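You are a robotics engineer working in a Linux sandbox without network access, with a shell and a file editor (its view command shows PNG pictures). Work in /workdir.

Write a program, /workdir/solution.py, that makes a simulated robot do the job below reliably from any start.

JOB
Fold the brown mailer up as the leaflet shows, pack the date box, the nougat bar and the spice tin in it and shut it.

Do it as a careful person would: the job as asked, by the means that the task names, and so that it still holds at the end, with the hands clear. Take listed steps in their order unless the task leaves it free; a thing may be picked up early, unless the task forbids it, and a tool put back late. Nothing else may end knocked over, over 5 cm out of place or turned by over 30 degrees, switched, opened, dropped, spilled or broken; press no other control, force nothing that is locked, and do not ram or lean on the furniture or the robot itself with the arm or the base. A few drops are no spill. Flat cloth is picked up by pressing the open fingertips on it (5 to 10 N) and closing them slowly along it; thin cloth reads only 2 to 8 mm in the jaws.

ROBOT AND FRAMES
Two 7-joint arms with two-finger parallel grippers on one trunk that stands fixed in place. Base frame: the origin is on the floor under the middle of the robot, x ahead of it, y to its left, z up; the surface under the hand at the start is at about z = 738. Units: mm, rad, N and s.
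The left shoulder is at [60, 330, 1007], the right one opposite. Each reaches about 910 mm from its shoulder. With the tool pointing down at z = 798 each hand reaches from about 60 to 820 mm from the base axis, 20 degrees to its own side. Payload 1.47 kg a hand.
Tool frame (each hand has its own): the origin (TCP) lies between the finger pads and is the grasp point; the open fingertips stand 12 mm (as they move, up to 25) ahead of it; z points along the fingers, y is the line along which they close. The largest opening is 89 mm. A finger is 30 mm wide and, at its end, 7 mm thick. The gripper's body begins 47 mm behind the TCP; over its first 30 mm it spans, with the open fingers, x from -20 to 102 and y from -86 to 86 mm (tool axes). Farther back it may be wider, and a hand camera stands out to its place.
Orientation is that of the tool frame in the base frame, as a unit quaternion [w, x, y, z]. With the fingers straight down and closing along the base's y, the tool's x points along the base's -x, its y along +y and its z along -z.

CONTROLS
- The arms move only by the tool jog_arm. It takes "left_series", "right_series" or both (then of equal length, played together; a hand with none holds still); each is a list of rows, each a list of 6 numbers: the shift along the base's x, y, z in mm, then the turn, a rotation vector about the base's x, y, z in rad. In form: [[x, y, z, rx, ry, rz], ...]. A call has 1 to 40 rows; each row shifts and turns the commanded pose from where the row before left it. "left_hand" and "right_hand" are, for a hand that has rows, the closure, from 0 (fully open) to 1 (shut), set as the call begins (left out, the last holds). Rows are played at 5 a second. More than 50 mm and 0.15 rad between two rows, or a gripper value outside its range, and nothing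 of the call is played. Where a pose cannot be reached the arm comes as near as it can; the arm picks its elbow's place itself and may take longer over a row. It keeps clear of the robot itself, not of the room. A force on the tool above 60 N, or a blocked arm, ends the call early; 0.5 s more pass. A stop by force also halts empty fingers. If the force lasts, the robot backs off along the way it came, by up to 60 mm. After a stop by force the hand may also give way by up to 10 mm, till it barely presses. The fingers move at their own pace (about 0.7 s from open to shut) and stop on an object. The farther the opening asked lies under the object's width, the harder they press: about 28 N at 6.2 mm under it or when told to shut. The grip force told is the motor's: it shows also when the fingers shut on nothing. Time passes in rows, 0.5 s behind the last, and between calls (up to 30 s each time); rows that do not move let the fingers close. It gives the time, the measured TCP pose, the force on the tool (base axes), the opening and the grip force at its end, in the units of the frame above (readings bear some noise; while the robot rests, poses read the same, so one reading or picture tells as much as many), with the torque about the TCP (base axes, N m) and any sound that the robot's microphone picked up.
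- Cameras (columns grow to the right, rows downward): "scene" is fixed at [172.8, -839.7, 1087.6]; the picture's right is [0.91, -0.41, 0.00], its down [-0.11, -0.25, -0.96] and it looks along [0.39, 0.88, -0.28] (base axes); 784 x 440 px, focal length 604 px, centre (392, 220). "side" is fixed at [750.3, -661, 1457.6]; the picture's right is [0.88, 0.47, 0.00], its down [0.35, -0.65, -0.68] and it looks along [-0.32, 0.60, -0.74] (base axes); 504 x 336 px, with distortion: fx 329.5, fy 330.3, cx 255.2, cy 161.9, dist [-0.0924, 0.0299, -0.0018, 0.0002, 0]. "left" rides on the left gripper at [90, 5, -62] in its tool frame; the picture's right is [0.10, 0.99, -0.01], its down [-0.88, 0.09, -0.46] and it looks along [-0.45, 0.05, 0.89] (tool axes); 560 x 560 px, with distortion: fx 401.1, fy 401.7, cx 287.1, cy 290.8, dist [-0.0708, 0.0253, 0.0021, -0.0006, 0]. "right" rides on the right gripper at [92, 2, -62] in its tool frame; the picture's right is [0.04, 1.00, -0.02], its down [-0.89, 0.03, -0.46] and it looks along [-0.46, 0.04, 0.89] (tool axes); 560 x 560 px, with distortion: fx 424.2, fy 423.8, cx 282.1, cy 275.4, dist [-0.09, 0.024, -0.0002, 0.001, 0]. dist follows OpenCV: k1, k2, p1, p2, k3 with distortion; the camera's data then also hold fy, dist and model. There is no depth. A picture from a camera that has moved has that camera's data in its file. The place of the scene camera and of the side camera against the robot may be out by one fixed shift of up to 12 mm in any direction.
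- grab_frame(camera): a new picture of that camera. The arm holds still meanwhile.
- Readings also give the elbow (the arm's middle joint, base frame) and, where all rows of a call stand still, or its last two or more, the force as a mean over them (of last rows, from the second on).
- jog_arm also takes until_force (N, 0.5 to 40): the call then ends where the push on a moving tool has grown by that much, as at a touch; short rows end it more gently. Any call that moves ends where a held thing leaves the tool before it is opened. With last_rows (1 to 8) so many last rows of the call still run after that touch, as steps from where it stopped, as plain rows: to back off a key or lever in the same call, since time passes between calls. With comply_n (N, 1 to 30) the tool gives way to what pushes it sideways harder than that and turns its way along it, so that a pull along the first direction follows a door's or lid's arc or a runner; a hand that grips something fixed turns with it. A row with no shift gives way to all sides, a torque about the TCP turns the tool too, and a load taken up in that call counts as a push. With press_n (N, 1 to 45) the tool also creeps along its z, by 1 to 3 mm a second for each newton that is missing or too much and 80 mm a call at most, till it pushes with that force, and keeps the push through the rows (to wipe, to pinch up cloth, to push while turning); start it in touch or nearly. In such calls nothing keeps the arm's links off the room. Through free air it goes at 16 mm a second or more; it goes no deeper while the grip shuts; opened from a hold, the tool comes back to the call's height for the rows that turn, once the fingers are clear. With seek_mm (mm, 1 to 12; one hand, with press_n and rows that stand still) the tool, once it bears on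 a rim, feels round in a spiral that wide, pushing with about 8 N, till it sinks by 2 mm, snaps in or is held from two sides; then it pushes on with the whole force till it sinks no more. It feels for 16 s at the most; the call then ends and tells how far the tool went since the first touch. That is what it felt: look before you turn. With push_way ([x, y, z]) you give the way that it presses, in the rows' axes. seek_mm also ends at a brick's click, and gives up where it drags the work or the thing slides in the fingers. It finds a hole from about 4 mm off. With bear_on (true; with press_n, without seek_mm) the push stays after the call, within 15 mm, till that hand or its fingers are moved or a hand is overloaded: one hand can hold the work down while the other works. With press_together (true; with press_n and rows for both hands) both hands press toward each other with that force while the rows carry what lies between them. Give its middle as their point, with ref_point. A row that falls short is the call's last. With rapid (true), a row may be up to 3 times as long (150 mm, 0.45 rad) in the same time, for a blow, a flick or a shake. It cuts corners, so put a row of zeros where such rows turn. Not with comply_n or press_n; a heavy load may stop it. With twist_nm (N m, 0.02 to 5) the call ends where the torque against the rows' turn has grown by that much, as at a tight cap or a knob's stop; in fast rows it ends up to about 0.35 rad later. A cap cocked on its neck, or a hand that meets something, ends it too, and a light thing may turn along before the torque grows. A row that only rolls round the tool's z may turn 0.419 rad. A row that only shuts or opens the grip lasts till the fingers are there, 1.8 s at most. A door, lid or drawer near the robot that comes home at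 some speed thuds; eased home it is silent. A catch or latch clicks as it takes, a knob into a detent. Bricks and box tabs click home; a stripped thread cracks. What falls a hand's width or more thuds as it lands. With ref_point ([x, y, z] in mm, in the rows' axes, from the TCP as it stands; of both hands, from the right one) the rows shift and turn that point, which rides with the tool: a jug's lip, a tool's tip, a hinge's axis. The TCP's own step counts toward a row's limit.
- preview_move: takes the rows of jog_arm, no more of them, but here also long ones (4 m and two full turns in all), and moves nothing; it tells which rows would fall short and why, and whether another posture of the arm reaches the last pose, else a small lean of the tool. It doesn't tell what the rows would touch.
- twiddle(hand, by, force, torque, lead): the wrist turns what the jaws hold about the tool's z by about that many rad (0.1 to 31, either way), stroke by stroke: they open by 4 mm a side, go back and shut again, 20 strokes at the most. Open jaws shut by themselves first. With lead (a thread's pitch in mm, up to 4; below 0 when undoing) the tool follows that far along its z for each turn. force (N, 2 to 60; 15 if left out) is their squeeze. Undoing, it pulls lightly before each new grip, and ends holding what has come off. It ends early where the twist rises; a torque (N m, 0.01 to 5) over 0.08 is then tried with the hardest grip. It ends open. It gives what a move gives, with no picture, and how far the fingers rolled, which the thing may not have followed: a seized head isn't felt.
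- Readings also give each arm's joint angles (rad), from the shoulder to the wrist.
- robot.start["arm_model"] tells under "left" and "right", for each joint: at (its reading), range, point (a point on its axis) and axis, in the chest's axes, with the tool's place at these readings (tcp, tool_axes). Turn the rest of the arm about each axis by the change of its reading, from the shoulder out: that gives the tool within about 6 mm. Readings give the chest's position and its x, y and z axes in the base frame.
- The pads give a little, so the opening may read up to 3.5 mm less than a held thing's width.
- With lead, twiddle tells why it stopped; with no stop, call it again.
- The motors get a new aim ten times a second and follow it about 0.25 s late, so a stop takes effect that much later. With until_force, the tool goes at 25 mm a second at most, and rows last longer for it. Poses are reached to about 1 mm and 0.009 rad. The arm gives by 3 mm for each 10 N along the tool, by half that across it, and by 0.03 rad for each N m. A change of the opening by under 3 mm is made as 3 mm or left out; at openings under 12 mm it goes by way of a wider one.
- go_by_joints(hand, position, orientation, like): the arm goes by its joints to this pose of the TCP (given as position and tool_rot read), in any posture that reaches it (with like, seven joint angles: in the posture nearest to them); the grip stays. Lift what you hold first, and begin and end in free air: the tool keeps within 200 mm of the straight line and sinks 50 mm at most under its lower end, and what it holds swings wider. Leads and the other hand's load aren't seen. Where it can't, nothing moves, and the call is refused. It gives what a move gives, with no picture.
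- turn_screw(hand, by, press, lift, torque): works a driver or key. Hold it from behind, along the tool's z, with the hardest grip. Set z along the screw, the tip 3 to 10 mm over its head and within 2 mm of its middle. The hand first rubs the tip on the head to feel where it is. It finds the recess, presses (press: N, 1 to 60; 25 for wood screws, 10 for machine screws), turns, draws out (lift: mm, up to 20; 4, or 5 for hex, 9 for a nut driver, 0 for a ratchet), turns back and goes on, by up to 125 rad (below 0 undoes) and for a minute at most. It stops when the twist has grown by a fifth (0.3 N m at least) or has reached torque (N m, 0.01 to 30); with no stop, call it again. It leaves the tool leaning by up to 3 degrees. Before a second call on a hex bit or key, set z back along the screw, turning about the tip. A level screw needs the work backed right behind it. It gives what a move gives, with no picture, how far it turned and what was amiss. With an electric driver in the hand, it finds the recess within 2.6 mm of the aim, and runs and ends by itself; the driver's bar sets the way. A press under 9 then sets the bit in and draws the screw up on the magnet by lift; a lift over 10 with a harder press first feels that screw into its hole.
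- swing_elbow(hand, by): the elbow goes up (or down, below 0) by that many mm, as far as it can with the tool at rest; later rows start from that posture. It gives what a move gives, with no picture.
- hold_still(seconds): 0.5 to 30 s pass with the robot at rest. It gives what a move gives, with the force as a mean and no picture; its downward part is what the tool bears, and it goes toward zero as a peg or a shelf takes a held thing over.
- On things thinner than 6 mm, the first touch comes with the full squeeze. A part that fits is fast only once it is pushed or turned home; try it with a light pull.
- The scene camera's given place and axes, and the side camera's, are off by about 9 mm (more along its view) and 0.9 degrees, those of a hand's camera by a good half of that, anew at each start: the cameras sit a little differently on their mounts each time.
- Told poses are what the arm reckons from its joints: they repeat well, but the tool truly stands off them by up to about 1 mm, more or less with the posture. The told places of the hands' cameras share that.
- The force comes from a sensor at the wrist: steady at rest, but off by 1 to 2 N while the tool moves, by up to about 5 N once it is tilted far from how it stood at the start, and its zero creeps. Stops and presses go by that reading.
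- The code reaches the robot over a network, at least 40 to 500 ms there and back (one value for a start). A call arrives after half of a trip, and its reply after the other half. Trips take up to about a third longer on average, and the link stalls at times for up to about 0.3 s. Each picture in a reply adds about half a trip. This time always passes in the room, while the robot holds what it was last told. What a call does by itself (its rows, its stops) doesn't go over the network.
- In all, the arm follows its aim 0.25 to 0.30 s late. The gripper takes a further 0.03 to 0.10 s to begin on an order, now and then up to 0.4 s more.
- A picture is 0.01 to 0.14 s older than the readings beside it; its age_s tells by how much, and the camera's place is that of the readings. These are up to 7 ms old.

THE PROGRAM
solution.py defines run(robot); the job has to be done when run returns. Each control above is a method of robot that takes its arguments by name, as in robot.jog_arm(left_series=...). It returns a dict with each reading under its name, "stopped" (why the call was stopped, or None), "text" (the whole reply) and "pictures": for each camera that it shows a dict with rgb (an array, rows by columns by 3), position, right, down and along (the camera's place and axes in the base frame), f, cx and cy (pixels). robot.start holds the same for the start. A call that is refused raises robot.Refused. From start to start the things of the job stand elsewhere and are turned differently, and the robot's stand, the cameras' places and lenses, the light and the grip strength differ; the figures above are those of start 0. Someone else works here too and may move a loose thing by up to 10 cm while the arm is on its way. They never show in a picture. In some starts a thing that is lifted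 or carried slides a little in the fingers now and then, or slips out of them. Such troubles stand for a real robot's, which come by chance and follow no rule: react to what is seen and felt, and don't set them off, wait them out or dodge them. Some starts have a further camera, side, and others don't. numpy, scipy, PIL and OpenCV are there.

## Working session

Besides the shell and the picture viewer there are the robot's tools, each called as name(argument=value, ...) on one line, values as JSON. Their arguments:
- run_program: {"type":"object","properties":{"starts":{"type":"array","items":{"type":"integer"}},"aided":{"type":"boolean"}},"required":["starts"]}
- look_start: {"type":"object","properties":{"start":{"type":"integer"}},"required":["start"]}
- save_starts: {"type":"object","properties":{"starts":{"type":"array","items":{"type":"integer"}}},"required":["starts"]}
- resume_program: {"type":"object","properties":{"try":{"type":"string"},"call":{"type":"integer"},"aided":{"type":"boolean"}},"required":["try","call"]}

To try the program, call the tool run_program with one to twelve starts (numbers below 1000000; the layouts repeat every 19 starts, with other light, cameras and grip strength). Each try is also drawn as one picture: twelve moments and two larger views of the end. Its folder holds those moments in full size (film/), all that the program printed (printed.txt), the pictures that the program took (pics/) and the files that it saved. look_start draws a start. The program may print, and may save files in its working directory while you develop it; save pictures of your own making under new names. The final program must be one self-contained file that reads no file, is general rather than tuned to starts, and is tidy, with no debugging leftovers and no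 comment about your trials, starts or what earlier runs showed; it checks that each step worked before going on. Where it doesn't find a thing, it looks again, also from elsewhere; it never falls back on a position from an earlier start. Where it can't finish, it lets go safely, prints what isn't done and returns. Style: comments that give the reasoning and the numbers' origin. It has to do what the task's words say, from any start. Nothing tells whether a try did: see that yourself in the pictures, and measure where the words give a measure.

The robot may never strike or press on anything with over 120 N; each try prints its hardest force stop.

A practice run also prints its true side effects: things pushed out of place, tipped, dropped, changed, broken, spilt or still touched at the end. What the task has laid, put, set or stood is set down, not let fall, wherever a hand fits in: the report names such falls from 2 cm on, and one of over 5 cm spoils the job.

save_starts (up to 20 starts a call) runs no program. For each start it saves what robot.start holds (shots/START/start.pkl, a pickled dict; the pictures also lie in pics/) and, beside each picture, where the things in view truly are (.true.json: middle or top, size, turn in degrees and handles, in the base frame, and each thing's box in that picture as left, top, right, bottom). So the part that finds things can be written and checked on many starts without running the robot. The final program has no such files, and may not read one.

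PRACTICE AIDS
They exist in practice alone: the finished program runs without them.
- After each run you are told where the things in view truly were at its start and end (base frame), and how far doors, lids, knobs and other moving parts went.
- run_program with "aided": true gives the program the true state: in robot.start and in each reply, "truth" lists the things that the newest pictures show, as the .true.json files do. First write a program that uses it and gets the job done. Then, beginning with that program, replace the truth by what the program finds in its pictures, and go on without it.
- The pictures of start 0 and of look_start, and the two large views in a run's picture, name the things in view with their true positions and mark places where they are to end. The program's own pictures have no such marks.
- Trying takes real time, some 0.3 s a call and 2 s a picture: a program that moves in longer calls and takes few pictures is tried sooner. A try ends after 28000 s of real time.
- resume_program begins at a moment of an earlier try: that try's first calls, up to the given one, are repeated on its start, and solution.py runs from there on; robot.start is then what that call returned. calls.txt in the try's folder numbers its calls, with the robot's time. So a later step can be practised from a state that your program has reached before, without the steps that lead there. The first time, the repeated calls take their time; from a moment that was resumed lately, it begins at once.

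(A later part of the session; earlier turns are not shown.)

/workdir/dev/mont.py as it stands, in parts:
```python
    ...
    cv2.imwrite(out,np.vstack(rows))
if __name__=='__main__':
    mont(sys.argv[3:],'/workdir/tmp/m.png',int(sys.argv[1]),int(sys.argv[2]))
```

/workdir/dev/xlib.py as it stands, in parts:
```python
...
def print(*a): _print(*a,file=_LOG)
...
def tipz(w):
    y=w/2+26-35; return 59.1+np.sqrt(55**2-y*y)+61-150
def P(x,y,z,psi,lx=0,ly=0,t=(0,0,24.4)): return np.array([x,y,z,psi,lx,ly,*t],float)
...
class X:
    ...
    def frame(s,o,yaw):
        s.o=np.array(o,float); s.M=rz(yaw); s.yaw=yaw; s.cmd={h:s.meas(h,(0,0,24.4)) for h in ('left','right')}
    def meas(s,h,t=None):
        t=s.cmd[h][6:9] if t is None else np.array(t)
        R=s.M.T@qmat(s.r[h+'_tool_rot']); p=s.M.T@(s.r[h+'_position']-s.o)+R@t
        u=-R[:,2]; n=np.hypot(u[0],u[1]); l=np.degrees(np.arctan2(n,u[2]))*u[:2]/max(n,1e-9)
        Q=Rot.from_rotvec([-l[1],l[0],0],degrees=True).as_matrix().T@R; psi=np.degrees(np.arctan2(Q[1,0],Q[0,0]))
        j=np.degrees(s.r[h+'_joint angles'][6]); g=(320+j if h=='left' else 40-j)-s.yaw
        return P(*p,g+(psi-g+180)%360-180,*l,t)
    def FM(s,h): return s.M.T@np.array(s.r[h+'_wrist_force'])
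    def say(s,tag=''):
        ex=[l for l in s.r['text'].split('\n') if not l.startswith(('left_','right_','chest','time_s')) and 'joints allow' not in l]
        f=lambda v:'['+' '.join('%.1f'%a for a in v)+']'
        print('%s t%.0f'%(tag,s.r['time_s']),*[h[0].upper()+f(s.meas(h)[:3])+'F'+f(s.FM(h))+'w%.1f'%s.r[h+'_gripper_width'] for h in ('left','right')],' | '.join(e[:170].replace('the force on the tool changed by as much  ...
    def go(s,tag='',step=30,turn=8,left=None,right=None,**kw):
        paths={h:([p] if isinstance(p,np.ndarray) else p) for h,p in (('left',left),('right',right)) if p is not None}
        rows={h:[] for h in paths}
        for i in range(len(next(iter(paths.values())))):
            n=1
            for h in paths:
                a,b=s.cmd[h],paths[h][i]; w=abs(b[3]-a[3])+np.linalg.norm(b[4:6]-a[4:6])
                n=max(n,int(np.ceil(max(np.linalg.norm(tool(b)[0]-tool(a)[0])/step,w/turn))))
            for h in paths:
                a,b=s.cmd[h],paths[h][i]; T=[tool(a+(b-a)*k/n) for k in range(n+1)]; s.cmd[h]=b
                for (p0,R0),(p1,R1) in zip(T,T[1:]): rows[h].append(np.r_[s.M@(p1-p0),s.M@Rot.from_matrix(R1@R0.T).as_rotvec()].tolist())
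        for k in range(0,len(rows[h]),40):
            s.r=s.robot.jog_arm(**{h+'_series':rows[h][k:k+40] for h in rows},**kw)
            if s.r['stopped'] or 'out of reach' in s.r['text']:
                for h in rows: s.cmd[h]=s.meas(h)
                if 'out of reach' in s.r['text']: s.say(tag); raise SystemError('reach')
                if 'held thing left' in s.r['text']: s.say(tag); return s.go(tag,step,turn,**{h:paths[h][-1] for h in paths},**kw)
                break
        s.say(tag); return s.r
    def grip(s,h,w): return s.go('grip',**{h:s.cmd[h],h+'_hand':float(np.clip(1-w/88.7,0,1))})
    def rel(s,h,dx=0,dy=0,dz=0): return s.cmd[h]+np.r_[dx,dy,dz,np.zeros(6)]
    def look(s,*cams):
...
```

```bash
cd /workdir && dev/lg
```

```text
16:17
runs/014_start3
mv t19 L[-9.1 -2.8 -0.2]F[1.9 6.7 29.4]w86.5 R[-45.3 -121.9 -0.4]F[-1.3 -0.5 2.7]w0.0 
push t22 L[-9.1 -2.8 -0.2]F[2.4 7.4 29.4]w86.1 R[-44.6 -113.8 -0.3]F[0.3 -0.5 1.8]w0.0 
push t23 L[-9.1 -2.9 -0.2]F[2.4 7.3 29.5]w86.1 R[-44.9 -113.1 -0.1]F[2.2 -6.5 0.3]w0.0 
push t24 L[-9.1 -2.9 -0.2]F[2.1 7.0 29.7]w86.1 R[-44.8 -112.6 1.4]F[3.5 -11.6 -0.3]w0.0 
push t26 L[-9.1 -3.0 -0.2]F[2.2 7.2 29.9]w86.1 R[-45.0 -112.0 2.4]F[2.8 -14.2 0.2]w0.0 
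rise t27 L[-9.2 -2.9 -0.2]F[2.1 7.2 30.0]w86.1 R[-45.1 -111.6 5.9]F[3.3 -14.5 -0.1]w0.0 
rise t28 L[-9.2 -2.9 -0.2]F[2.1 7.5 29.9]w86.1 R[-45.3 -111.1 9.5]F[3.9 -14.9 -0.4]w0.0 
rise t30 L[-9.3 -2.8 -0.2]F[2.1 7.3 29.9]w86.1 R[-45.3 -109.8 14.5]F[3.1 -14.1 -0.9]w0.0 
rise t32 L[-9.3 -2.7 -0.2]F[2.2 7.2 29.8]w86.1 R[-45.4 -106.9 22.9]F[2.8 -12.3 0.3]w0.0 
   angles BW=0 FW=24 LBE=0 LFE=-0 LOW=0 LWT=-0 L=-0 RBE=0 RFE=-0 ROW=0 RWT=-0 [([509.0, -18.0, 738.0], 78.0, 0)]
back t34 L[-9.4 -2.7 -0.2]F[2.4 7.4 30.1]w86.1 R[-44.9 -128.2 19.7]F[0.0 0.0 -0.1]w0.0 
mv t36 L[-9.4 -2.8 -0.1]F[2.3 7.3 29.7]w86.1 R[-45.1 -122.9 -0.3]F[-0.5 0.1 3.0]w0.0 
push t38 L[-9.4 -2.8 -0.1]F[2.5 7.3 30.1]w86.5 R[-45.2 -120.7 0.7]F[1.7 -9.9 0.5]w0.0 
push t39 L[-9.5 -2.9 -0.2]F[2.4 7.3 30.5]w86.5 R[-45.2 -120.2 3.1]F[2.4 -16.7 1.4]w0.0 
push t40 L[-9.5 -2.6 -0.2]F[2.3 7.9 30.4]w86.5 R[-45.7 -119.8 4.8]F[3.1 -20.9 2.3]w0.0 
push t42 L[-9.4 -2.2 0.0]F[1.0 8.8 31.0]w85.1 R[-48.4 -116.6 4.8]F[0.3 -19.3 2.9]w0.0 
rise t44 L[-9.6 -2.6 -0.4]F[1.8 7.9 29.5]w86.5 R[-48.2 -116.1 7.0]F[-0.2 -19.0 2.6]w0.0 
rise t46 L[-9.5 -2.6 -0.3]F[1.8 8.4 29.6]w86.1 R[-48.3 -114.8 11.0]F[0.2 -17.7 2.6]w0.0 
rise t47 L[-9.6 -2.6 -0.2]F[2.1 8.2 29.0]w86.5 R[-48.3 -113.1 16.3]F[-1.1 -16.3 2.4]w0.0 
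rise t50 L[-9.6 -2.5 -0.4]F[1.7 8.4 30.0]w86.5 R[-48.2 -109.4 23.7]F[-1.0 -13.4 3.2]w0.0 
   angles BW=0 FW=32 LBE=0 LFE=-0 LOW=0 LWT=-0 L=-0 RBE=0 RFE=0 ROW=0 RWT=0 [([506.0, -18.0, 738.0], 77.0, 0)]
back t52 L[-9.6 -2.3 -0.2]F[1.8 8.3 29.8]w86.5 R[-45.2 -128.5 19.8]F[0.0 -0.1 -0.1]w0.0 
mv t54 L[-9.5 -2.3 -0.3]F[1.6 8.1 29.6]w86.1 R[-44.7 -123.1 -0.7]F[-0.2 -1.2 1.5]w0.0 
push t56 L[-9.5 -2.3 -0.3]F[3.8 9.2 30.5]w86.1 R[-44.8 -118.9 1.6]F[2.3 -9.1 1.3]w0.0 
push t58 L[-9.5 -2.5 -0.3]F[2.0 7.8 29.5]w86.5 R[-44.5 -118.5 3.5]F[3.0 -13.2 2.3]w0.0 
push t60 L[-9.5 -2.4 -0.0]F[2.4 8.5 30.0]w86.1 R[-44.8 -118.0 5.7]F[2.9 -17.6 3.8]w0.0 
push t61 L[-9.6 -2.2 -0.0]F[2.6 8.8 30.3]w85.7 R[-45.1 -117.0 8.2]F[4.1 -21.6 5.3]w0.0 
rise t62 L[-9.6 -2.1 -0.2]F[2.6 9.1 30.3]w85.7 R[-45.3 -115.9 10.5]F[3.2 -19.7 5.2]w0.0 
rise t64 L[-9.6 -2.1 -0.2]F[2.6 9.2 30.4]w86.1 R[-45.1 -114.4 13.7]F[2.6 -17.6 4.8]w0.0 
rise t66 L[-9.7 -2.0 -0.2]F[2.7 9.2 30.2]w85.7 R[-45.2 -111.8 17.9]F[3.0 -15.3 4.6]w0.0 
rise t67 L[-9.6 -2.0 -0.2]F[2.8 9.3 30.1]w85.7 R[-45.1 -107.5 24.8]F[1.3 -11.4 3.6]w0.0 
   angles BW=0 FW=40 LBE=0 LFE=-0 LOW=0 LWT=-0 L=-0 RBE=0 RFE=0 ROW=0 RWT=0 [([506.0, -18.0, 738.0], 77.0, 0)]
back t69 L[-9.6 -2.1 -0.2]F[2.6 8.0 29.7]w85.7 R[-44.7 -128.1 19.1]F[-0.0 -0.4 -0.1]w0.0 
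```

```bash
cd /workdir
python - <<'EOF'
s=open('dev/xlib.py').read()
s=s.replace("        rows={h:[] for h in paths}\n","""        rows={h:[] for h in paths}
        for h in paths:
            m=s.meas(h)
            if np.linalg.norm(s.FM(h))<1.5 and np.linalg.norm(m[:3]-s.cmd[h][:3])>1.2: s.cmd[h]=m
""")
s+='''
    def loc(s,*cams):
        T=s.look(*cams); A=[];B=[]
        for n,p in (('front wall',(0,-56.5)),('back wall',(0,56.5)),('left outer wall',(-90.7,0)),('right outer wall',(90.7,0))):
            if 'brown mailer '+n in T: A.append(p); B.append(T['brown mailer '+n]['pivot'][:2])
        if 'brown mailer' in T: A.append((0,0)); B.append(T['brown mailer']['centre'][:2])
        a=np.array(A)@[1,1j]; b=np.array(B)@[1,1j]; r=np.vdot(a-a.mean(),b-b.mean()); r/=abs(r); o=b.mean()-r*a.mean()
        s.frame([o.real,o.imag,s.o[2]],np.degrees(np.angle(r))); print('   frame',s.o.round(1),round(s.yaw,1),len(A))
    def do(s,h,tag,p,**kw):
        if 'w' in kw: kw[h+'_hand']=float(np.clip(1-kw.pop('w')/88.7,0,1))
        return s.go(tag,**{h:p},**kw)
    def press(s,h,n=30): return s.do(h,'press',[s.cmd[h]]*5,press_n=n,bear_on=True,push_way=[0,0,-1])
def S(h,x,y,z,psi,lx=0,ly=0,t=(0,0,24.4)):
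    return P(x,y,z,psi,lx,ly,t) if h=='left' else P(-x,y,z,180-psi,-lx,ly,(t[0],-t[1],t[2]))
def cs(a): return np.cos(np.radians(a)),np.sin(np.radians(a))
'''
open('dev/xlib.py','w').write(s)
EOF
cat > tmp/e.py <<'EOF'
def run(robot):
    x=X(robot,[509,-17,736.8],79); x.loc('side')
    L=lambda a,b,c:P(a,b,c,360,25,0,t=(15,0,tipz(80)))
    R=lambda a,b,c,l=0:P(a,b,c,-180,0,l,t=(0,6.5,24.4))
    x.go('turn',left=P(180,0,150,360),right=P(-180,-60,150,-180),left_hand=1-80/88.7,right_hand=1)
    x.go('mv',left=L(55,0,7),right=R(28,-123,8))
    x.press('left')
    x.go('push',right=[R(28,-122,-1.2),R(28,-106,-1.2)],step=3)
    x.go('pry',right=[R(28,-47-59*cs(a)[0],-1.2+56*cs(a)[1]) for a in range(5,46,5)])
    x.go('back',right=[R(28,-126,25),R(-35,-126,3,-40)]); x.look('side')
    A=lambda a:R(-35,-56.5-48*cs(a)[0]-1.5*cs(a)[1],1.5+48*cs(a)[1]-1.5*cs(a)[0],-40)
    x.cmd['right']=x.cmd['right']
    x.go('sweep',right=[A(a) for a in range(14,131,8)]); x.look('side')
    x.go('back',right=[A(a) for a in range(110,49,-15)]+[R(-60,-120,120)])
    x.go('off',left=x.rel('left',dz=40)); x.loc('side')
    L=lambda a,b,c:P(a,b,c,360,20,0,t=(15,0,tipz(80)))
    R=lambda a,b,c:P(a,b,c,-180,0,0,t=(0,-6.5,24.4))
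    x.go('mv',left=[L(185,0,40),L(185,0,20),L(185,0,7)],right=[R(-120,0,120),R(30,285,60),R(30,285,6)])
    x.press('left')
    x.go('dn',right=R(30,285,-5),step=2,until_force=3)
    z=-1.2 if x.r['stopped'] else -5
    x.go('push',right=[R(30,284,z),R(30,272,z)],step=3)
    for a in (8,16,24,32,40):
        x.go('pry%d'%a,right=[R(30,56.5+214.5*cs(b)[0],z+214.5*cs(b)[1]) for b in (a-6,a-4,a-2,a)])
    x.look('side')
    x.go('back',right=[R(30,56.5+222*cs(b)[0],z+222*cs(b)[1]) for b in (32,24,16)]+[R(30,290,40)]); x.look('side')
EOF
sed -i 's/R(-35,-126,3,-40)/R(-35,-126,12,-40)/' tmp/e.py
cat dev/xlib.py tmp/e.py > solution.py
```

```text
(no output)
```

run_program(starts=[3], aided=true)

```text
start 3: the program crashed; ended at 21 s after 7 calls; force stops 0; side effects: parcel is still touched; picture: runs/015_start3/film.png
truly, at the start (base frame, mm): brown mailer middle [509.0, -17.0, 738.0], turned 79.0 degrees; date box middle [660.0, -304.0, 746.0], turned -171.0 degrees; brown mailer inside top [505.0, -17.0, 740.0], turned 79.0 degrees; nougat bar middle [598.0, 266.0, 745.0], turned 155.0 degrees; spice tin middle [515.0, -311.0, 746.0], turned -100.0 degrees; brown mailer right back ear middle [449.0, 109.0, 738.0], turned to 0.0 degrees (shut 90.0, open 0.0); brown mailer left inner wall middle [473.0, -198.0, 738.0], turned to 0.0 degrees (shut 90.0, open 0.0); brown mailer right outer wall middle [533.0, 100.0, 738.0], turned to -0.0 degrees (shut 90.0, open 0.0); brown mailer left wall top middle [479.0, -167.0, 738.0], turned to 0.0 degrees (shut 90.0, open 0.0); brown mailer right lid wing middle [362.0, 115.0, 738.0], turned to 0.0 degrees (shut 90.0, open 0.0); brown mailer right wall top middle [539.0, 132.0, 738.0], turned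 to 0.0 degrees (shut 90.0, open 0.0); brown mailer back wall middle [425.0, 0.0, 738.0], turned to -0.0 degrees (shut 90.0, open 0.0); brown mailer right inner wall middle [545.0, 163.0, 738.0], turned to 0.0 degrees (shut 90.0, open 0.0); brown mailer left outer wall middle [485.0, -135.0, 738.0], turned to -0.0 degrees (shut 90.0, open 0.0); brown mailer lid middle [343.0, 16.0, 738.0], turned to -0.0 degrees (shut 90.0, open 0.0); brown mailer left back ear middle [404.0, -111.0, 738.0], turned to 0.0 degrees (shut 90.0, open 0.0)
truly, at the end (base frame, mm): brown mailer middle [509.0, -17.0, 738.0], turned 79.0 degrees; date box middle [660.0, -304.0, 746.0], turned -171.0 degrees; brown mailer inside top [505.0, -17.0, 740.0], turned 79.0 degrees; nougat bar middle [598.0, 266.0, 745.0], turned 155.0 degrees; spice tin middle [515.0, -311.0, 746.0], turned -100.0 degrees; brown mailer front wall middle [591.0, -34.0, 748.0], turned to 20.0 degrees (shut 90.0, open 0.0); brown mailer right outer wall middle [533.0, 100.0, 738.0], turned to 0.0 degrees (shut 90.0, open 0.0); brown mailer back wall middle [425.0, 0.0, 738.0], turned to 0.0 degrees (shut 90.0, open 0.0); brown mailer right front ear middle [612.0, 76.0, 748.0], turned to 0.0 degrees (shut 90.0, open 0.0); brown mailer right wall top middle [539.0, 132.0, 739.0], turned to -0.0 degrees (shut 90.0, open 0.0); brown mailer right back ear middle [449.0, 109.0, 738.0], turned to 0.0 degrees (shut 90.0, open 0.0); brown mailer left front ear middle [568.0, -144.0, 748.0], turned to -0.0 degrees (shut 90.0, open 0.0); brown mailer right inner wall middle [545.0, 163.0, 739.0], turned to -0.0 degrees (shut 90.0, open 0.0); brown mailer left outer wall middle [485.0, -135.0, 739.0], turned to 0.0 degrees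 (shut 90.0, open 0.0); brown mailer lid middle [343.0, 16.0, 738.0], turned to -0.0 degrees (shut 90.0, open 0.0); brown mailer right lid wing middle [362.0, 115.0, 738.0], turned to 0.0 degrees (shut 90.0, open 0.0)
truly, parts that move: brown mailer right back ear turns from 90 (shut) to 0 (open) degrees: 0 at the start, 0 to 0 on the way, 0 at the end; brown mailer left inner wall turns from 90 (shut) to 0 (open) degrees: 0 at the start, 0 to 0 on the way, 0 at the end; brown mailer right outer wall turns from 90 (shut) to 0 (open) degrees: -0 at the start, -0 to -0 on the way, 0 at the end; brown mailer left wall top turns from 90 (shut) to 0 (open) degrees: 0 at the start, 0 to 0 on the way, 0 at the end; brown mailer right lid wing turns from 90 (shut) to 0 (open) degrees: 0 at the start, 0 to 0 on the way, 0 at the end; brown mailer right wall top turns from 90 (shut) to 0 (open) degrees: 0 at the start, 0 to 0 on the way, -0 at the end; brown mailer back wall turns from 90 (shut) to 0 (open) degrees: -0 at the start, -0 to -0 on the way, 0 at the end; brown mailer right inner wall turns from 90 (shut) to 0 (open) degrees: 0 at the start, 0 to 0 on the way, -0 at the end
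Traceback (most recent call last):
  File "solution.py", line 87, in run
    x.go('back',right=[R(28,-126,25),R(-35,-126,12,-40)]); x.look('side')
    ~~~~^^^^^^^^^^^^^^^^^^^^^^^^^^^^^^^^^^^^^^^^^^^^^^^^^
  File "solution.py", line 49, in go
    if 'out of reach' in s.r['text']: s.say(tag); raise SystemError('reach')
                                                  ^^^^^^^^^^^^^^^^^^^^^^^^^^
SystemError: reach
```

```bash
cd /workdir && dev/lg
```

```text
16:20
runs/015_start3
   angles BW=-0 LBE=0 LIW=0 LOW=-0 LWT=0 L=-0 RBE=0 RIW=0 RLW=0 ROW=-0 RWT=0 [([509.0, -17.0, 738.0], 79.0, 0)]
   frame [509.1 -17.  736.8] 78.6 4
turn t8 L[179.9 0.8 148.8]F[-0.3 0.4 0.2]w80.0 R[-180.5 -59.2 149.2]F[-0.0 -0.4 -0.2]w0.0 
mv t11 L[55.7 -0.8 7.3]F[-0.3 -0.1 0.2]w80.0 R[27.3 -122.8 7.2]F[-0.5 -0.5 0.1]w0.0 
press t14 L[54.4 -2.2 -0.1]F[2.7 8.0 29.0]w86.1 R[27.0 -121.9 7.6]F[-0.2 -0.1 0.2]w0.0 
push t16 L[54.3 -2.4 -0.4]F[2.8 8.5 30.9]w86.8 R[27.3 -112.6 2.4]F[2.8 -11.5 -0.6]w0.0 
pry t19 L[54.2 -2.4 -0.4]F[2.6 8.3 30.5]w86.8 R[26.9 -94.1 42.1]F[0.8 -8.2 2.8]w0.0 
back t21 L[54.3 -2.4 -0.4]F[2.8 8.3 30.4]w86.5 R[-5.5 -125.5 17.9]F[-0.1 -0.2 0.0]w0.0 right hand OOR: row 5 (row 5: the arm is stretched; short by 6.0 mm and 0.07 rad)
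```

```bash
cd /workdir && python - <<'EOF'
import pickle,numpy as np
s=pickle.load(open('shots/3/start.pkl','rb'))
print([k for k in s])
m=s['arm_model']['left']
print(m.keys())
for j in m['joints'] if 'joints' in m else []: print(j)
print(m['tcp'],m['tool_axes'],s['left_position'],s['chest position'],s['left_joint angles'],type(s['left_position']))
EOF
for g in egl osmesa; do MUJOCO_GL=$g python -c "
import mujoco
m=mujoco.MjModel.from_xml_string('<mujoco/>');r=mujoco.Renderer(m);print('ok')" 2>&1 | tail -1; done
```

```text
['stopped', 'text', 'time_s', 'left_position', 'left_tool_rot', 'left_wrist_force', 'left_ft_torque', 'left_gripper_width', 'left_finger_force', 'left_joint angles', 'left_elbow', 'right_position', 'right_tool_rot', 'right_wrist_force', 'right_ft_torque', 'right_gripper_width', 'right_finger_force', 'right_joint angles', 'right_elbow', 'chest position', 'chest axes', 'pictures', 'arm_model']
dict_keys(['at', 'range', 'point', 'axis', 'slides', 'tcp', 'tool_axes'])
[450.6, 105.4, 22.5] [[-1.0, 0.0002, -0.0002], [0.0002, 1.0, -0.0001], [0.0002, -0.0001, -1.0]] [450.6, 105.3, 1029.5] [-0.1, -0.0, 1006.9] [0.518, -0.096, 0.003, 1.967, 0.0, 1.271, -2.62] <class 'list'>
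AttributeError: 'NoneType' object has no attribute 'eglQueryString'
AttributeError: 'NoneType' object has no attribute 'glGetError'
```

```bash
cd /workdir && cat > dev/sim.py <<'EOF'
"""Local stand-in: MuJoCo mailer + two floating grippers + IK reach check.  usage: sim.py prog.py [func] [--load s] [--save s] [--pose x,y,yaw]"""
import numpy as np, mujoco, pickle, sys, cv2, os, argparse
from scipy.spatial.transform import Rotation as Rot
ST=pickle.load(open('/workdir/shots/3/start.pkl','rb')); TZ=736.8; H=('left','right')
def rect(a,b,c,d): return [(a,c),(b,c),(b,d),(a,d)]
EAR=[(87.5,59.6),(136,59.7),(140,64),(140,97.5),(115,111.5),(87.5,113.3)]
WING=[(79.5,117.5),(87,119),(95,123),(104,130),(115,143),(128.5,164),(128.5,200.5),(79.5,217.5)]
PAN=[('front wall','',(0,-56.5),(-1,0),rect(-87.3,87.3,-115,-56.5),175),('back wall','',(0,56.5),(1,0),rect(-87.3,87.3,56.5,114.4),175),
 ('lid','back wall',(0,114.4),(1,0),rect(-79.5,79.5,114.4,224.3),159),('tuck flap','lid',(0,224.3),(1,0),[(-75,224.3),(75,224.3),(75,254.5),(68.5,270),(53,276.5),(-53,276.5),(-68.5,270),(-75,254.5)],150)]
for s,n in((1,'right'),(-1,'left')):
    f=lambda P,e=1:[(s*x,e*y) for x,y in P]
    PAN+=[(n+' front ear','front wall',(s*87.3,-86),(0,-s),f(EAR,-1),54),(n+' back ear','back wall',(s*87.3,86),(0,-s),f(EAR),54),(n+' lid wing','lid',(s*79.5,168),(0,-s),f(WING),100),
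     (n+' outer wall','',(s*90.7,0),(0,-s),f(rect(90.7,148.8,-58.3,58.3)),117),(n+' wall top',n+' outer wall',(s*148.8,0),(0,-s),f(rect(148.8,155.6,-54.5,54.5)),112),(n+' inner wall',n+' wall top',(s*155.6,0),(0,-s),f([(155.6,-54.5),(211.8,-51),(211.8,51),(155.6,54.5)]),109)]
def box(x0,x1,y0,y1,z0,z1): return [(x,y,z) for x in(x0,x1) for y in(y0,y1) for z in(z0,z1)]
def ext(P,h): return [(x,y,z) for y,z in P for x in(-h,h)]
def build(pose):
    A=[];v=lambda p:' '.join('%.5f'%(a/1000) for a in np.ravel(p))
    def geom(n,pts,cl): A.append('<mesh name="%s" vertex="%s"/>'%(n,v(pts))); return '<geom name="%s" type="mesh" mesh="%s" class="%s"/>'%(n,n,cl)
    def pan(par,o): return ''.join('<body name="%s" pos="%s"><joint name="%s" axis="%d %d 0" stiffness="%f" damping="%f" frictionloss="%f" armature="2e-5" range="-80 178"/>%s%s</body>'%(n,v([p[0]-o[0],p[1]-o[1],0]),n,*ax,.92*l/175,.012*l/175,.01*l/175,geom(n,[(x-p[0],y-p[1],z) for x,y in P for z in(-1.5,1.5)],'c'),pan(n,p)) for n,pa,p,ax,P,l in PAN if pa==par)
    B='<body name="base" pos="%s" euler="0 0 %f"><joint type="free" armature="1e-4"/>%s%s</body>'%(v([pose[0],pose[1],TZ+1.5]),pose[2],geom('base',box(-90.7,90.7,-56.5,56.5,-1.5,1.5),'c'),pan('',(0,0))); E=U=''
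    for h in 'LR':
        B+='<body name="%s" gravcomp="1"><inertial pos="0 0 0" mass=".5" diaginertia=".004 .004 .004"/>'%h+''.join('<joint name="%s%d" type="slide" axis="%s" stiffness="%d" damping="70"/>'%(h,i,' '.join(map(str,np.eye(3)[i])),k) for i,k in enumerate((1600,1600,2800)))+'<joint name="%sb" type="ball" stiffness="33" damping=".7"/>'%h
        for n,p in(('palm',box(-22,22,-45,45,-77,-47)),('body',box(-37,37,-52,52,-150,-77)),('cam',[(x,y,z) for x,z in((37,-125),(37,-105),(76,-57),(114,-50),(120,-80)) for y in(-22,24)]),('box',box(-56,-33,-25,25,-120,-80)),('wrist',box(-38,38,-38,38,-290,-150))): B+=geom(h+n,p,h)
        for s in(1,-1):
            m=lambda P:[(x,s*y,z) for x,y,z in P]; n=h+'+-'[s<0]
            B+='<body pos="%s" gravcomp="1"><joint name="%sk" axis="%d 0 0" range="-9.45 40" armature=".002" damping=".3"/>'%(v([0,35*s,-90.9]),n,-s)+geom(n+'knuckle',m(ext([(-18,5),(5,-5),(28,48),(26,55),(-5,60),(-18,55)],11)),h)
            B+='<body pos="0 0 .055" gravcomp="1"><joint name="%sf" axis="%d 0 0" armature=".002"/>'%(n,s)+geom(n+'pad',m(box(-15.5,15.5,-26,-19.5,21,61)),h)+geom(n+'fing',m(box(-9,9,-25,-12.5,20,51)),h)+geom(n+'root',m(ext([(-25,20),(-12.5,20),(5,5),(5,-5),(-20,5)],9)),h)+'</body></body>'
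            E+='<joint joint1="%sk" joint2="%sf" solref=".002 1"/>'%(n,n)
        B+='</body>'; E+='<joint joint1="%s+k" joint2="%s-k" solref=".002 1"/>'%(h,h); U+='<position joint="%s+k" kp="60" forcerange="-3 3"/>'%h
    return mujoco.MjModel.from_xml_string('''<mujoco><option timestep=".001" integrator="implicitfast" cone="elliptic" impratio="10"/><default><geom solref=".003 1" solimp=".98 .995 .001"/>
<default class="c"><geom density="170" friction=".25" contype="1" conaffinity="15" rgba=".7 .52 .35 1"/></default><default class="L"><geom friction=".6" contype="2" conaffinity="13" rgba=".3 .3 .4 1"/></default><default class="R"><geom friction=".6" contype="4" conaffinity="11" rgba=".4 .3 .3 1"/></default></default>
<asset>%s</asset><worldbody><geom name="table" type="plane" size="2 2 1" pos="0 0 %f" friction=".2" contype="8" conaffinity="7" rgba=".3 .45 .6 1"/>%s</worldbody><equality>%s</equality><actuator>%s</actuator></mujoco>'''%(''.join(A),TZ/1000,B,E,U))
def rod(a,t): K=np.array([[0,-a[2],a[1]],[a[2],0,-a[0]],[-a[1],a[0],0]]); return np.eye(3)+np.sin(t)*K+(1-np.cos(t))*K@K
def fk(h,q):
    m=ST['arm_model'][h]; R=np.eye(3); t=np.array(ST['chest position'],float); P=[];A=[]
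    for i in range(7):
        p,a=np.array(m['point'][i]),np.array(m['axis'][i]); P.append(R@p+t); A.append(R@a); Q=rod(a,q[i]-m['at'][i]); t=t+R@(p-Q@p); R=R@Q
    return R@m['tcp']+t,R@np.array(m['tool_axes']).T,np.array(P),np.array(A)
def ik(h,q,p,R,n=25):
    lo,hi=np.array(ST['arm_model'][h]['range']).T; q=np.array(q,float)
    for _ in range(n):
        t,Q,P,A=fk(h,q); e=np.r_[(p-t)/300,Rot.from_matrix(R@Q.T).as_rotvec()]
        if np.abs(e).max()<1e-3: break
        J=np.r_[np.cross(A,t-P).T/300,A.T]; W=np.ones(7)
        for k in range(2):
            d=W*((J*W).T@np.linalg.solve((J*W)@(J*W).T+2e-3*np.eye(6),e)); W=((q+d>lo+.03)&(q+d<hi-.03))*1.
        q=np.clip(q+d,lo+.03,hi-.03)
    return q,np.abs(e).max(),np.linalg.norm(P[5]-P[1]),P
def qw(w): return np.arcsin((w/2-9)/55)
class Robot:
    class Refused(Exception): pass
    def __init__(s,pose,load=None):
        s.m=build(pose); s.d=mujoco.MjData(s.m); s.log=None; s.shots=[]
        s.ja=np.array([s.m.joint(p[0]).qposadr[0] for p in PAN]); s.a={h:s.m.joint(h[0].upper()+'0').qposadr[0] for h in H}
        if load: s.S=pickle.load(open(load,'rb')); s.d.qpos[:]=s.S['qpos']; s.d.ctrl[:]=s.S['ctrl']; s.d.time=s.S['t']
        else:
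            s.S=dict(p={h:np.array(ST[h+'_position'],float) for h in H},R={h:Rot.from_quat(ST[h+'_tool_rot'],scalar_first=True) for h in H},q={h:ST[h+'_joint angles'] for h in H},w={h:88.7 for h in H},mx=np.zeros(len(PAN)),sink={h:np.zeros(3) for h in H})
            for i,h in enumerate(H): a=s.a[h]; s.d.qpos[a:a+11]=np.r_[s.S['p'][h]/1000,s.S['R'][h].as_quat(scalar_first=True),[qw(88.7)]*4]; s.d.ctrl[i]=qw(88.7)
        s.con={}; s.note={}; s.tick(); s.start=dict(s.reply(),arm_model=ST['arm_model'])
    def F(s,h): a=s.a[h]; return (s.d.qpos[a:a+3]-s.m.qpos_spring[a:a+3])*[1600,1600,2800]
    def tick(s):
        S,d,m=s.S,s.d,s.m
        for i,h in enumerate(H):
            a=s.a[h]; m.qpos_spring[a:a+7]=np.r_[(S['p'][h]+S['sink'][h])/1000,S['R'][h].as_quat(scalar_first=True)]; d.ctrl[i]+=np.clip(qw(S['w'][h] if S['w'][h]>.1 else -5)-d.ctrl[i],-.025,.025)
        for k in range(4):
            th=np.degrees(d.qpos[s.ja]); X=[0,12,29,57,84,110,128,149,180]; Y=[0,0,14,28,42,56,68,85,116]
            S['mx']=np.minimum(np.maximum(S['mx'],np.interp(th,X,Y)),th+50); m.qpos_spring[s.ja]=np.radians(th-13*np.tanh((th-S['mx'])/13)); mujoco.mj_step(m,d,5)
        f=np.zeros(6)
        for i,(a,b) in enumerate(d.contact.geom):
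            if max(a,b)>len(PAN)+1:
                mujoco.mj_contactForce(m,d,i,f); k=m.geom(max(a,b)).name+'/'+(lambda n:''.join(w[0] for w in n.split()).upper() if ' ' in n else n)(m.geom(min(a,b)).name)
                if f[0]>.3: s.con[k]=max(s.con.get(k,0),f[0])
    def reply(s,stopped=None):
        r=dict(stopped=stopped,time_s=s.d.time,text=(stopped or '')+' '+' '.join('%s:%.0f'%k for k in s.con.items())+' '+' '.join('%s%.0f'%k for k in s.note.items())); s.con={}; s.note={}
        for h in H:
            a=s.a[h]; q=s.d.qpos; r.update({h+'_position':(q[a:a+3]*1000).tolist(),h+'_tool_rot':q[a+3:a+7].tolist(),h+'_wrist_force':s.F(h).tolist(),h+'_gripper_width':2*(9+55*np.sin(q[a+7])),h+'_joint angles':list(s.S['q'][h]),h+'_finger_force':0,h+'_ft_torque':[0,0,0]})
        return r
    def jog_arm(s,until_force=None,press_n=None,push_way=None,bear_on=False,**kw):
        S=s.S; rows={h:np.array(kw[h+'_series'],float) for h in H if h+'_series' in kw}; F0={h:s.F(h) for h in rows}; stop=None
        for h in rows:
            if h+'_hand' in kw: S['w'][h]=88.7*(1-kw[h+'_hand'])
            S['p'][h]=S['p'][h]+S['sink'][h]; S['sink'][h]=np.zeros(3)
            if len(rows[h])>40 or np.linalg.norm(rows[h][:,:3],axis=1).max()>50 or np.linalg.norm(rows[h][:,3:],axis=1).max()>.15: raise s.Refused('rows')
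        def tick():
            if press_n:
                for h in rows: u=np.array(push_way,float); S['sink'][h]=S['sink'][h]+u*np.clip((press_n+s.F(h)@u)*1.5,-25,25)*.02
            s.tick()
        for i in range(len(rows[h])):
            n=10 if not until_force else max(10,int(max(np.linalg.norm(rows[h][i,:3]) for h in rows)*2))
            for k in range(n):
                for h in rows: S['p'][h]=S['p'][h]+rows[h][i,:3]/n; S['R'][h]=Rot.from_rotvec(rows[h][i,3:]/n)*S['R'][h]
                tick()
                if until_force and any(-(s.F(h)-F0[h])@rows[h][i,:3]/(np.linalg.norm(rows[h][i,:3])+1e-9)>until_force for h in rows): stop='touch'; break
            for h in rows:
                S['q'][h],e,r,P=ik(h,S['q'][h],S['p'][h],S['R'][h].as_matrix())
                if e>.01: s.note[h[0]+'IK!']=e*300
                if r>625: s.note[h[0]+'reach']=max(r,s.note.get(h[0]+'reach',0))
            if stop:
                for h in rows: S['p'][h]=s.d.qpos[s.a[h]:s.a[h]+3]*1000
                break
        for k in range(50 if press_n else 25): tick()
        return s.reply(stop)
    def hold_still(s,seconds):
        for k in range(25): s.tick()
        return s.reply()
    def grab_frame(s,camera):
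        b=s.d.body('base'); M=b.xmat.reshape(3,3)
        T=[dict(name='brown mailer '+p[0],now=np.degrees(s.d.qpos[j]),pivot=s.d.body(p[0]).xpos*1000) for p,j in zip(PAN,s.ja) if abs(s.d.qpos[j])>.02 or p[1]=='']
        s.shots.append(s.d.qpos.copy())
        return dict(pictures={camera:None},truth=T+[dict(name='brown mailer',centre=(b.xpos*1000).round().tolist(),yaw=round(np.degrees(np.arctan2(M[1,0],M[0,0]))),tilt=round(np.degrees(np.arccos(min(1,M[2,2])))))])
def render(m,q,az,el,at=(0,20,70),span=420,W=420):
    d=mujoco.MjData(m); d.qpos[:]=q; mujoco.mj_kinematics(m,d); b=d.body('base'); M=b.xmat.reshape(3,3); a=np.radians(az)+np.arctan2(M[1,0],M[0,0]); e=np.radians(el)
    z=np.array([np.cos(a)*np.cos(e),np.sin(a)*np.cos(e),np.sin(e)]); x=np.array([-np.sin(a),np.cos(a),0]); C=np.array([x,-np.cross(z,x),z]); o=b.xpos+M@at/1000
    im=np.full((W,W,3),235,np.uint8); Z=np.full((W,W),-1e9); I=np.zeros((W,W),int); U,V=np.meshgrid(np.arange(W),np.arange(W))
    for g in range(1,m.ngeom):
        k=m.geom_dataid[g]; v=(m.mesh_vert[m.mesh_vertadr[k]:][:m.mesh_vertnum[k]]@d.geom_xmat[g].reshape(3,3).T+d.geom_xpos[g]-o)@C.T*1000*W/span+W/2
        for f in m.mesh_face[m.mesh_faceadr[k]:][:m.mesh_facenum[k]]:
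            p=v[f]; n=np.cross(p[1]-p[0],p[2]-p[0]); n/=np.linalg.norm(n)+1e-12
            if n[2]>-.02: continue
            ms=cv2.fillConvexPoly(np.zeros((W,W),np.uint8),np.round(p[:,:2]*16).astype(np.int32),1,shift=4); y_,x_=np.nonzero(ms); zz=p[0,2]-((x_-p[0,0])*n[0]+(y_-p[0,1])*n[1])/n[2]; u=zz>Z[y_,x_]
            Z[y_[u],x_[u]]=zz[u]; I[y_[u],x_[u]]=g; im[y_[u],x_[u]]=np.clip(m.geom_rgba[g,2::-1]*(150+170*abs(n@[.4,-.6,.69])),0,255)
    im[1:,1:][(I[1:,1:]!=I[:-1,1:])|(I[1:,1:]!=I[1:,:-1])]=0
    return im
if __name__=='__main__':
    ap=argparse.ArgumentParser(); ap.add_argument('func',nargs='*',default=['run']); ap.add_argument('--load'); ap.add_argument('--save'); ap.add_argument('--pose',default='509,-17,78.6'); ap.add_argument('--view'); a=ap.parse_args()
    os.chdir('/workdir/tmp'); r=Robot(eval(a.pose),a.load); G={}; exec(compile(open('../solution.py').read(),'solution.py','exec'),G)
    try:
        for f in a.func: r.start=dict(r.reply(),arm_model=ST['arm_model']); G[f](r)
    finally:
        print(''.join(l[:260].rstrip()+'\n' for l in open('log.txt')))
        if a.save: pickle.dump(dict(r.S,qpos=r.d.qpos.copy(),ctrl=r.d.ctrl.copy(),t=r.d.time),open(a.save,'wb'))
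        if a.view:
            ims=[render(r.m,q,*eval(a.view)) for q in (r.shots+[r.d.qpos])[1:][-9:]]; ims+=[ims[0]*0]*(-len(ims)%3); cv2.imwrite('m.png',np.vstack([np.hstack(ims[i:i+3]) for i in range(0,len(ims),3)]))
EOF
python - <<'EOF'
s=open('/workdir/dev/xlib.py').read()
s=s.replace("def say(s,tag=''):","def say(s,tag='',hs=('left','right')):").replace("s.r[h+'_gripper_width'] for h in ('left','right')]","s.r[h+'_gripper_width'] for h in hs]").replace("s.say(tag); return s.r\n","s.say(tag,list(paths)); return s.r\n")
open('/workdir/dev/xlib.py','w').write(s)
EOF
cat dev/xlib.py tmp/e.py > solution.py; time python dev/sim.py --view -150,25
```

```text
usage: sim.py [-h] [--load LOAD] [--save SAVE] [--pose POSE] [--view VIEW]
              [func ...]
sim.py: error: argument --view: expected one argument

real	0m0.831s
user	0m0.611s
sys	0m0.120s
```

```bash
cd /workdir && time python dev/sim.py --view 210,25
```

```text
   angles BW=0 FW=-0 LOW=0 ROW=0 [([509.0, -17.0, 738.0], 79, 0)]
   frame [509.  -17.  736.8] 78.6 5
turn t8 L[180.0 0.0 150.0]F[-0.0 0.0 -0.0]w80.0 R[-180.0 -60.0 150.0]F[-0.0 0.0 0.0]w-1.1
mv t10 L[55.0 0.0 7.0]F[0.0 0.0 -0.0]w80.0 R[28.0 -123.0 8.0]F[-0.0 0.0 0.0]w-1.1
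press t12 L[54.9 -0.0 2.9]F[-0.4 -0.0 29.9]w80.8  L+pad/base:8 L-pad/base:8
push t15 R[27.8 -112.5 -0.2]F[-0.4 -10.2 3.0]w-1.4  L+pad/base:8 L-pad/base:8 R-pad/table:5 R+pad/table:5 R+pad/FW:10
pry t17 R[27.8 -95.8 40.4]F[-0.4 -11.0 5.6]w-1.4  R+pad/table:1 L+pad/base:8 L-pad/base:7 R+pad/FW:11
back t19 R[-35.0 -126.0 12.0]F[0.0 0.0 0.0]w-1.1  L+pad/base:8 L-pad/base:7 R+pad/FW:10 rreach647 rIK!36
   angles BW=0 FW=22 LOW=0 ROW=0 [([506.0, -16.0, 738.0], 78, 0)]
sweep t22 R[-38.7 -44.0 46.4]F[-6.2 -23.3 14.5]w-1.4  L+pad/base:8 L-pad/base:23 R+fing/FW:21 R+pad/FW:21 L+root/FW:16 rIK!9 rreach649
   angles BW=0 FW=75 LOW=0 ROW=0 [([489.0, -7.0, 738.0], 70, 0)]
back t25 R[-60.0 -120.0 120.0]F[0.0 0.0 -0.0]w-1.1  L+pad/base:9 L-pad/base:10 L+root/FW:12 R+pad/FW:10 R+fing/FW:20 rreach649 rIK!52
off t26 L[55.0 0.0 32.2]F[0.0 0.0 -0.0]w80.0  L+pad/base:7 L-pad/base:5
   angles BW=-0 FW=37 LOW=0 ROW=0 [([497.0, -11.0, 738.0], 70, 0)]
   frame [497.3 -10.7 736.8] 70.1 5
mv t30 L[185.0 -0.0 7.0]F[-0.0 0.0 0.0]w80.0 R[30.0 285.0 6.0]F[-0.0 -0.0 0.0]w-1.1   rIK!190 rreach645
press t32 L[184.9 -0.0 2.5]F[-0.4 -0.0 29.9]w81.3  L+pad/RIW:7 L-pad/RIW:7
dn t33 R[30.0 285.0 -0.1]F[0.0 0.0 0.0]w-1.1 touch L+pad/RIW:7 L-pad/RIW:7 R-pad/table:2 rIK!197 rreach645
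push t35 R[29.7 275.5 -0.2]F[-0.5 5.4 3.0]w-1.3  R-pad/table:6 L+pad/RIW:7 L-pad/RIW:8 R-pad/TF:3 rIK!195 rreach645
pry8 t36 R[28.8 272.3 28.7]F[-1.8 5.3 0.3]w-1.2  R-pad/table:3 R-pad/TF:6 L+pad/RIW:7 L-pad/RIW:8 rIK!169 rreach645
pry16 t37 R[29.1 265.6 58.1]F[-1.5 4.5 0.6]w-1.2  R-pad/TF:5 L+pad/RIW:7 L-pad/RIW:8 rIK!133 rreach645
pry24 t39 R[29.4 254.3 86.2]F[-0.9 2.9 0.5]w-1.2  R-pad/TF:4 L+pad/RIW:7 L-pad/RIW:8 rIK!119 rreach645
pry32 t40 R[29.6 239.6 112.5]F[-0.6 1.9 0.2]w-1.2  R-pad/TF:3 L+pad/RIW:7 L-pad/RIW:8 rIK!115 rreach645
pry40 t41 R[29.7 221.8 136.7]F[-0.5 1.6 0.2]w-1.2  R-pad/TF:2 L+pad/RIW:7 L-pad/RIW:8 rIK!109 rreach645
   angles BW=21 FW=37 LOW=-0 L=23 ROW=0 TF=4 [([500.0, -11.0, 739.0], 71, 0)]
back t43 R[30.0 290.0 40.0]F[-0.0 -0.0 0.0]w-1.1  R-pad/TF:2 L+pad/RIW:7 L-pad/RIW:8 rIK!119 rreach645
   angles BW=6 FW=37 LOW=0 L=8 ROW=-0 [([500.0, -11.0, 738.0], 71, 0)]

real	0m12.157s
user	0m11.814s
sys	0m0.082s
```

```bash
cd /workdir && python - <<'EOF'
import sys; sys.path.insert(0,'dev')
from sim import *
q=np.array(ST['left_joint angles']); b=[]
for a in np.arange(2,3.5,.01): q[3]=a; P=fk('left',q)[2]; b.append((np.linalg.norm(P[5]-P[1]),a))
print(max(b),ST['arm_model']['left']['range'])
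s=open('dev/sim.py').read()
s=s.replace("; q=np.array(q,float)\n","; q=np.array(q,float); hi[3]=%.2f\n"%(max(b)[1]-.12))
open('dev/sim.py','w').write(s)
EOF
cat > tmp/e.py <<'EOF'
def begin(robot):
    x=X(robot,[509,-17,736.8],79); x.loc('side'); return x
def fw(robot,x=None):
    x=x or begin(robot)
    L=lambda a,b,c:P(a,b,c,360,25,0,t=(15,0,tipz(50)))
    R=lambda a,b,c,l=0:P(a,b,c,-180,l,0,t=(0,6.5,24.4))
    x.go('turn',left=P(180,0,150,360),right=P(-180,-60,150,-180),left_hand=1-50/88.7,right_hand=1)
    x.go('mv',left=L(55,18,7),right=R(28,-123,8))
    x.press('left')
    x.go('pry',right=[R(28,-122,-1.2),R(28,-114,-1.2),R(28,-110,-1.2)]+[R(28,-47-59*cs(a)[0],-1.2+56*cs(a)[1]) for a in range(0,46,5)])
    def A(a):
        c,s=cs(a); r=np.interp(a,[50,70,100,125],[53,51,51,47])
        return R(np.interp(a,[55,100],[28,-35]),-56.5-r*c-1.5*s+np.interp(a,[50,70],[3,1]),1.5+r*s-1.5*c,np.interp(a,[70,110],[0,-20]))
    x.go('sweep',right=[A(a) for a in range(50,131,8)]); x.look('side')
    for t in (0,30,60):
        if t: x.go('sweep',right=[A(a) for a in range(70,131,10)])
        for i in range(t//30): x.r=robot.hold_still(seconds=30); x.say('held',['right'])
        x.go('back',right=[A(a) for a in range(115,54,-15)]); x.look('side')
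    x.go('off',left=x.rel('left',dz=90),right=R(-80,-100,120)); x.loc('side')
def bw(robot,x=None):
    x=x or begin(robot)
    L=lambda a,b,c:P(a,b,c,360,20,0,t=(15,0,tipz(70)))
    R=lambda a,b,c:P(a,b,c,-180,0,0,t=(0,-6.5,24.4))
    x.go('mv',left=[L(185,0,90),L(185,0,20),L(185,0,7)],right=[R(-120,0,120),R(30,285,60),R(30,285,6)],left_hand=1-70/88.7)
    x.press('left')
    x.go('dn',right=R(30,285,-5),step=2,until_force=3)
    z=-1.2 if x.r['stopped'] else -5
    x.go('push',right=[R(30,284,z),R(30,272,z)],step=3)
    for a in (8,16,24,32,40):
        x.go('pry%d'%a,right=[R(30,56.5+215*cs(b)[0],z+215*cs(b)[1]) for b in (a-6,a-4,a-2,a)])
    x.look('side')
    x.go('back',right=[R(30,56.5+222*cs(b)[0],z+222*cs(b)[1]) for b in (32,24,16)]+[R(30,300,40)]); x.look('side')
    def A(a,r=190):
        c,s=cs(a); return P(30,56.5+r*c,r*s,-90,0,np.interp(a,[30,110],[50,0]),t=(15.5,0,24.4))
    x.go('turn',right=[P(30,300,35,-90,0,30,t=(15.5,0,24.4)),A(7.5,225),A(9)])
    x.go('sweep',right=[A(a) for a in range(15,136,6)]); x.look('side')
    x.go('back',right=[A(a) for a in range(125,59,-8)]); x.look('side')
def run(robot):
    x=begin(robot); fw(robot,x); bw(robot,x)
EOF
cat dev/xlib.py tmp/e.py > solution.py; python dev/sim.py --view 210,25
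```

```text
(np.float64(453.5604692869469), np.float64(2.0)) [[-3.05433, 3.05433], [-2.02458, 2.05949], [-3.05433, 3.05433], [-0.05236, 3.15905], [-3.05433, 3.05433], [-1.65806, 3.10669], [-3.05433, 3.05433]]
   angles BW=0 FW=-0 LOW=0 ROW=0 [([509.0, -17.0, 738.0], 79, 0)]
   frame [509.  -17.  736.8] 78.6 5
turn t8 L[180.0 0.0 150.0]F[-0.0 0.0 0.0]w50.0 R[-180.0 -60.0 150.0]F[-0.0 0.0 0.0]w-1.1   lIK!15 rIK!11
mv t10 L[55.0 18.0 7.0]F[0.0 -0.0 -0.0]w50.0 R[28.0 -123.0 8.0]F[-0.0 0.0 0.0]w-1.1   lIK!22 rIK!5
press t12 L[55.0 18.0 3.1]F[-0.2 -0.0 30.0]w50.4  L+pad/base:7 L-pad/base:8 lIK!22
pry t15 R[27.7 -95.8 40.4]F[-0.6 -11.0 5.6]w-1.4  L+pad/base:9 L-pad/base:8 R-pad/table:8 R+pad/table:9 R+pad/FW:11
sweep t18 R[-33.0 -32.7 49.0]F[3.3 -9.9 29.6]w-1.4  L+pad/base:9 L-pad/base:25 R+pad/FW:28 R+fing/FW:27 L+root/FW:16 rIK!33
   angles BW=0 FW=114 LOW=0 ROW=0 [([504.0, -17.0, 738.0], 77, 0)]
back t19 R[28.0 -85.3 43.6]F[-0.0 0.0 0.0]w-1.1  L-pad/base:30 L+root/FW:16 R+pad/FW:16 R+fing/FW:19 L+pad/base:8 rIK!15
   angles BW=0 FW=90 LOW=0 ROW=0 [([504.0, -17.0, 738.0], 77, 0)]
sweep t21 R[-32.6 -32.5 49.5]F[3.9 -9.6 30.9]w-1.4  L+pad/base:10 L-pad/base:25 R+pad/FW:27 R+fing/FW:27 L+root/FW:15 rIK!34
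held t22 R[-32.8 -31.7 49.0]F[3.6 -8.4 29.5]w-1.4  L-pad/base:25 L+root/FW:15 R+pad/FW:20 R+fing/FW:22
back t23 R[28.0 -85.3 43.6]F[-0.0 0.0 0.0]w-1.1  L-pad/base:24 L+root/FW:18 R+pad/FW:12 R+fing/FW:21 L+pad/base:14 rIK!16
   angles BW=0 FW=58 LOW=0 ROW=0 [([504.0, -17.0, 738.0], 77, 0)]
sweep t25 R[-32.0 -31.9 49.3]F[4.8 -8.7 30.5]w-1.4  L+pad/base:9 L-pad/base:25 R+pad/FW:29 R+fing/FW:27 L+root/FW:14 rIK!34
held t26 R[-32.2 -31.2 48.9]F[4.5 -7.6 29.3]w-1.4  L-pad/base:25 L+root/FW:14 R+pad/FW:18 R+fing/FW:22
held t26 R[-32.4 -30.6 48.6]F[4.2 -6.8 28.4]w-1.4  L-pad/base:25 L+root/FW:14 R+pad/FW:13 R+fing/FW:23
back t28 R[28.0 -85.3 43.6]F[-0.0 0.0 0.0]w-1.1  L-pad/base:24 L+root/FW:15 R+pad/FW:8 R+fing/FW:22 rIK!16
   angles BW=0 FW=111 LOW=0 ROW=0 [([504.0, -18.0, 738.0], 76, 0)]
off t29 L[55.0 18.0 82.4]F[0.0 -0.0 -0.0]w50.0 R[-80.0 -100.0 120.0]F[0.0 0.0 -0.0]w-1.1  L-pad/base:22 L+pad/base:6 lIK!20
   angles BW=0 FW=59 LOW=0 ROW=0 [([505.0, -18.0, 738.0], 76, 0)]
   frame [504.6 -18.1 736.8] 76.0 5
mv t33 L[185.0 -0.0 7.0]F[-0.0 -0.0 0.0]w70.0 R[30.0 285.0 6.0]F[-0.0 -0.0 0.0]w-1.1   lIK!14 rIK!66
press t35 L[185.0 -0.0 2.7]F[-0.3 -0.0 29.9]w71.1  L+pad/RIW:7 L-pad/RIW:7 lIK!14
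dn t37 R[30.0 285.0 -0.1]F[-0.0 0.0 0.0]w-1.1 touch L+pad/RIW:7 L-pad/RIW:7 R-pad/table:2 rIK!66
push t38 R[29.7 275.5 -0.2]F[-0.5 5.5 3.0]w-1.3  R-pad/table:6 L+pad/RIW:7 L-pad/RIW:8 R-pad/TF:2 rIK!64
pry8 t39 R[28.9 272.6 28.8]F[-1.7 4.9 0.3]w-1.2  R-pad/table:2 R-pad/TF:5 L+pad/RIW:7 L-pad/RIW:8 rIK!62
pry16 t41 R[29.1 265.9 58.2]F[-1.4 4.2 0.5]w-1.2  R-pad/TF:5 L+pad/RIW:7 L-pad/RIW:8 rIK!63
pry24 t42 R[29.4 254.7 86.4]F[-0.9 2.8 0.4]w-1.2  R-pad/TF:4 L+pad/RIW:7 L-pad/RIW:8 rIK!68
pry32 t43 R[29.6 240.0 112.8]F[-0.6 1.9 0.2]w-1.2  R-pad/TF:3 L+pad/RIW:7 L-pad/RIW:8 rIK!103
pry40 t45 R[29.7 222.2 137.1]F[-0.5 1.5 0.2]w-1.2  R-pad/TF:2 L+pad/RIW:7 L-pad/RIW:8 rIK!120
   angles BW=22 FW=59 LOW=-0 L=22 ROW=0 TF=4 [([508.0, -18.0, 739.0], 77, 0)]
back t47 R[30.0 300.0 40.0]F[0.0 -0.0 0.0]w-1.1  R-pad/TF:2 L+pad/RIW:7 L-pad/RIW:8 rIK!48
   angles BW=7 FW=59 LOW=0 L=8 ROW=-0 [([508.0, -18.0, 738.0], 77, 0)]
turn t51 R[30.0 244.2 29.7]F[-0.0 0.0 -0.0]w-1.1  L+pad/RIW:7 L-pad/RIW:8 rIK!48
sweep t56 R[30.3 -77.6 134.7]F[0.4 0.4 1.1]w-1.1  L+pad/RIW:7 L-pad/RIW:8 R-pad/TF:1 rIK!7
   angles BW=111 FW=59 LOW=0 L=34 ROW=-0 TF=2 [([508.0, -19.0, 738.0], 77, 0)]
back t58 R[30.0 148.6 166.2]F[-0.0 -0.0 0.0]w-1.1  R-pad/TF:2 L+pad/RIW:7 L-pad/RIW:8 rIK!40
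   angles BW=56 FW=59 LOW=0 L=17 ROW=-0 [([508.0, -19.0, 738.0], 77, 0)]
```

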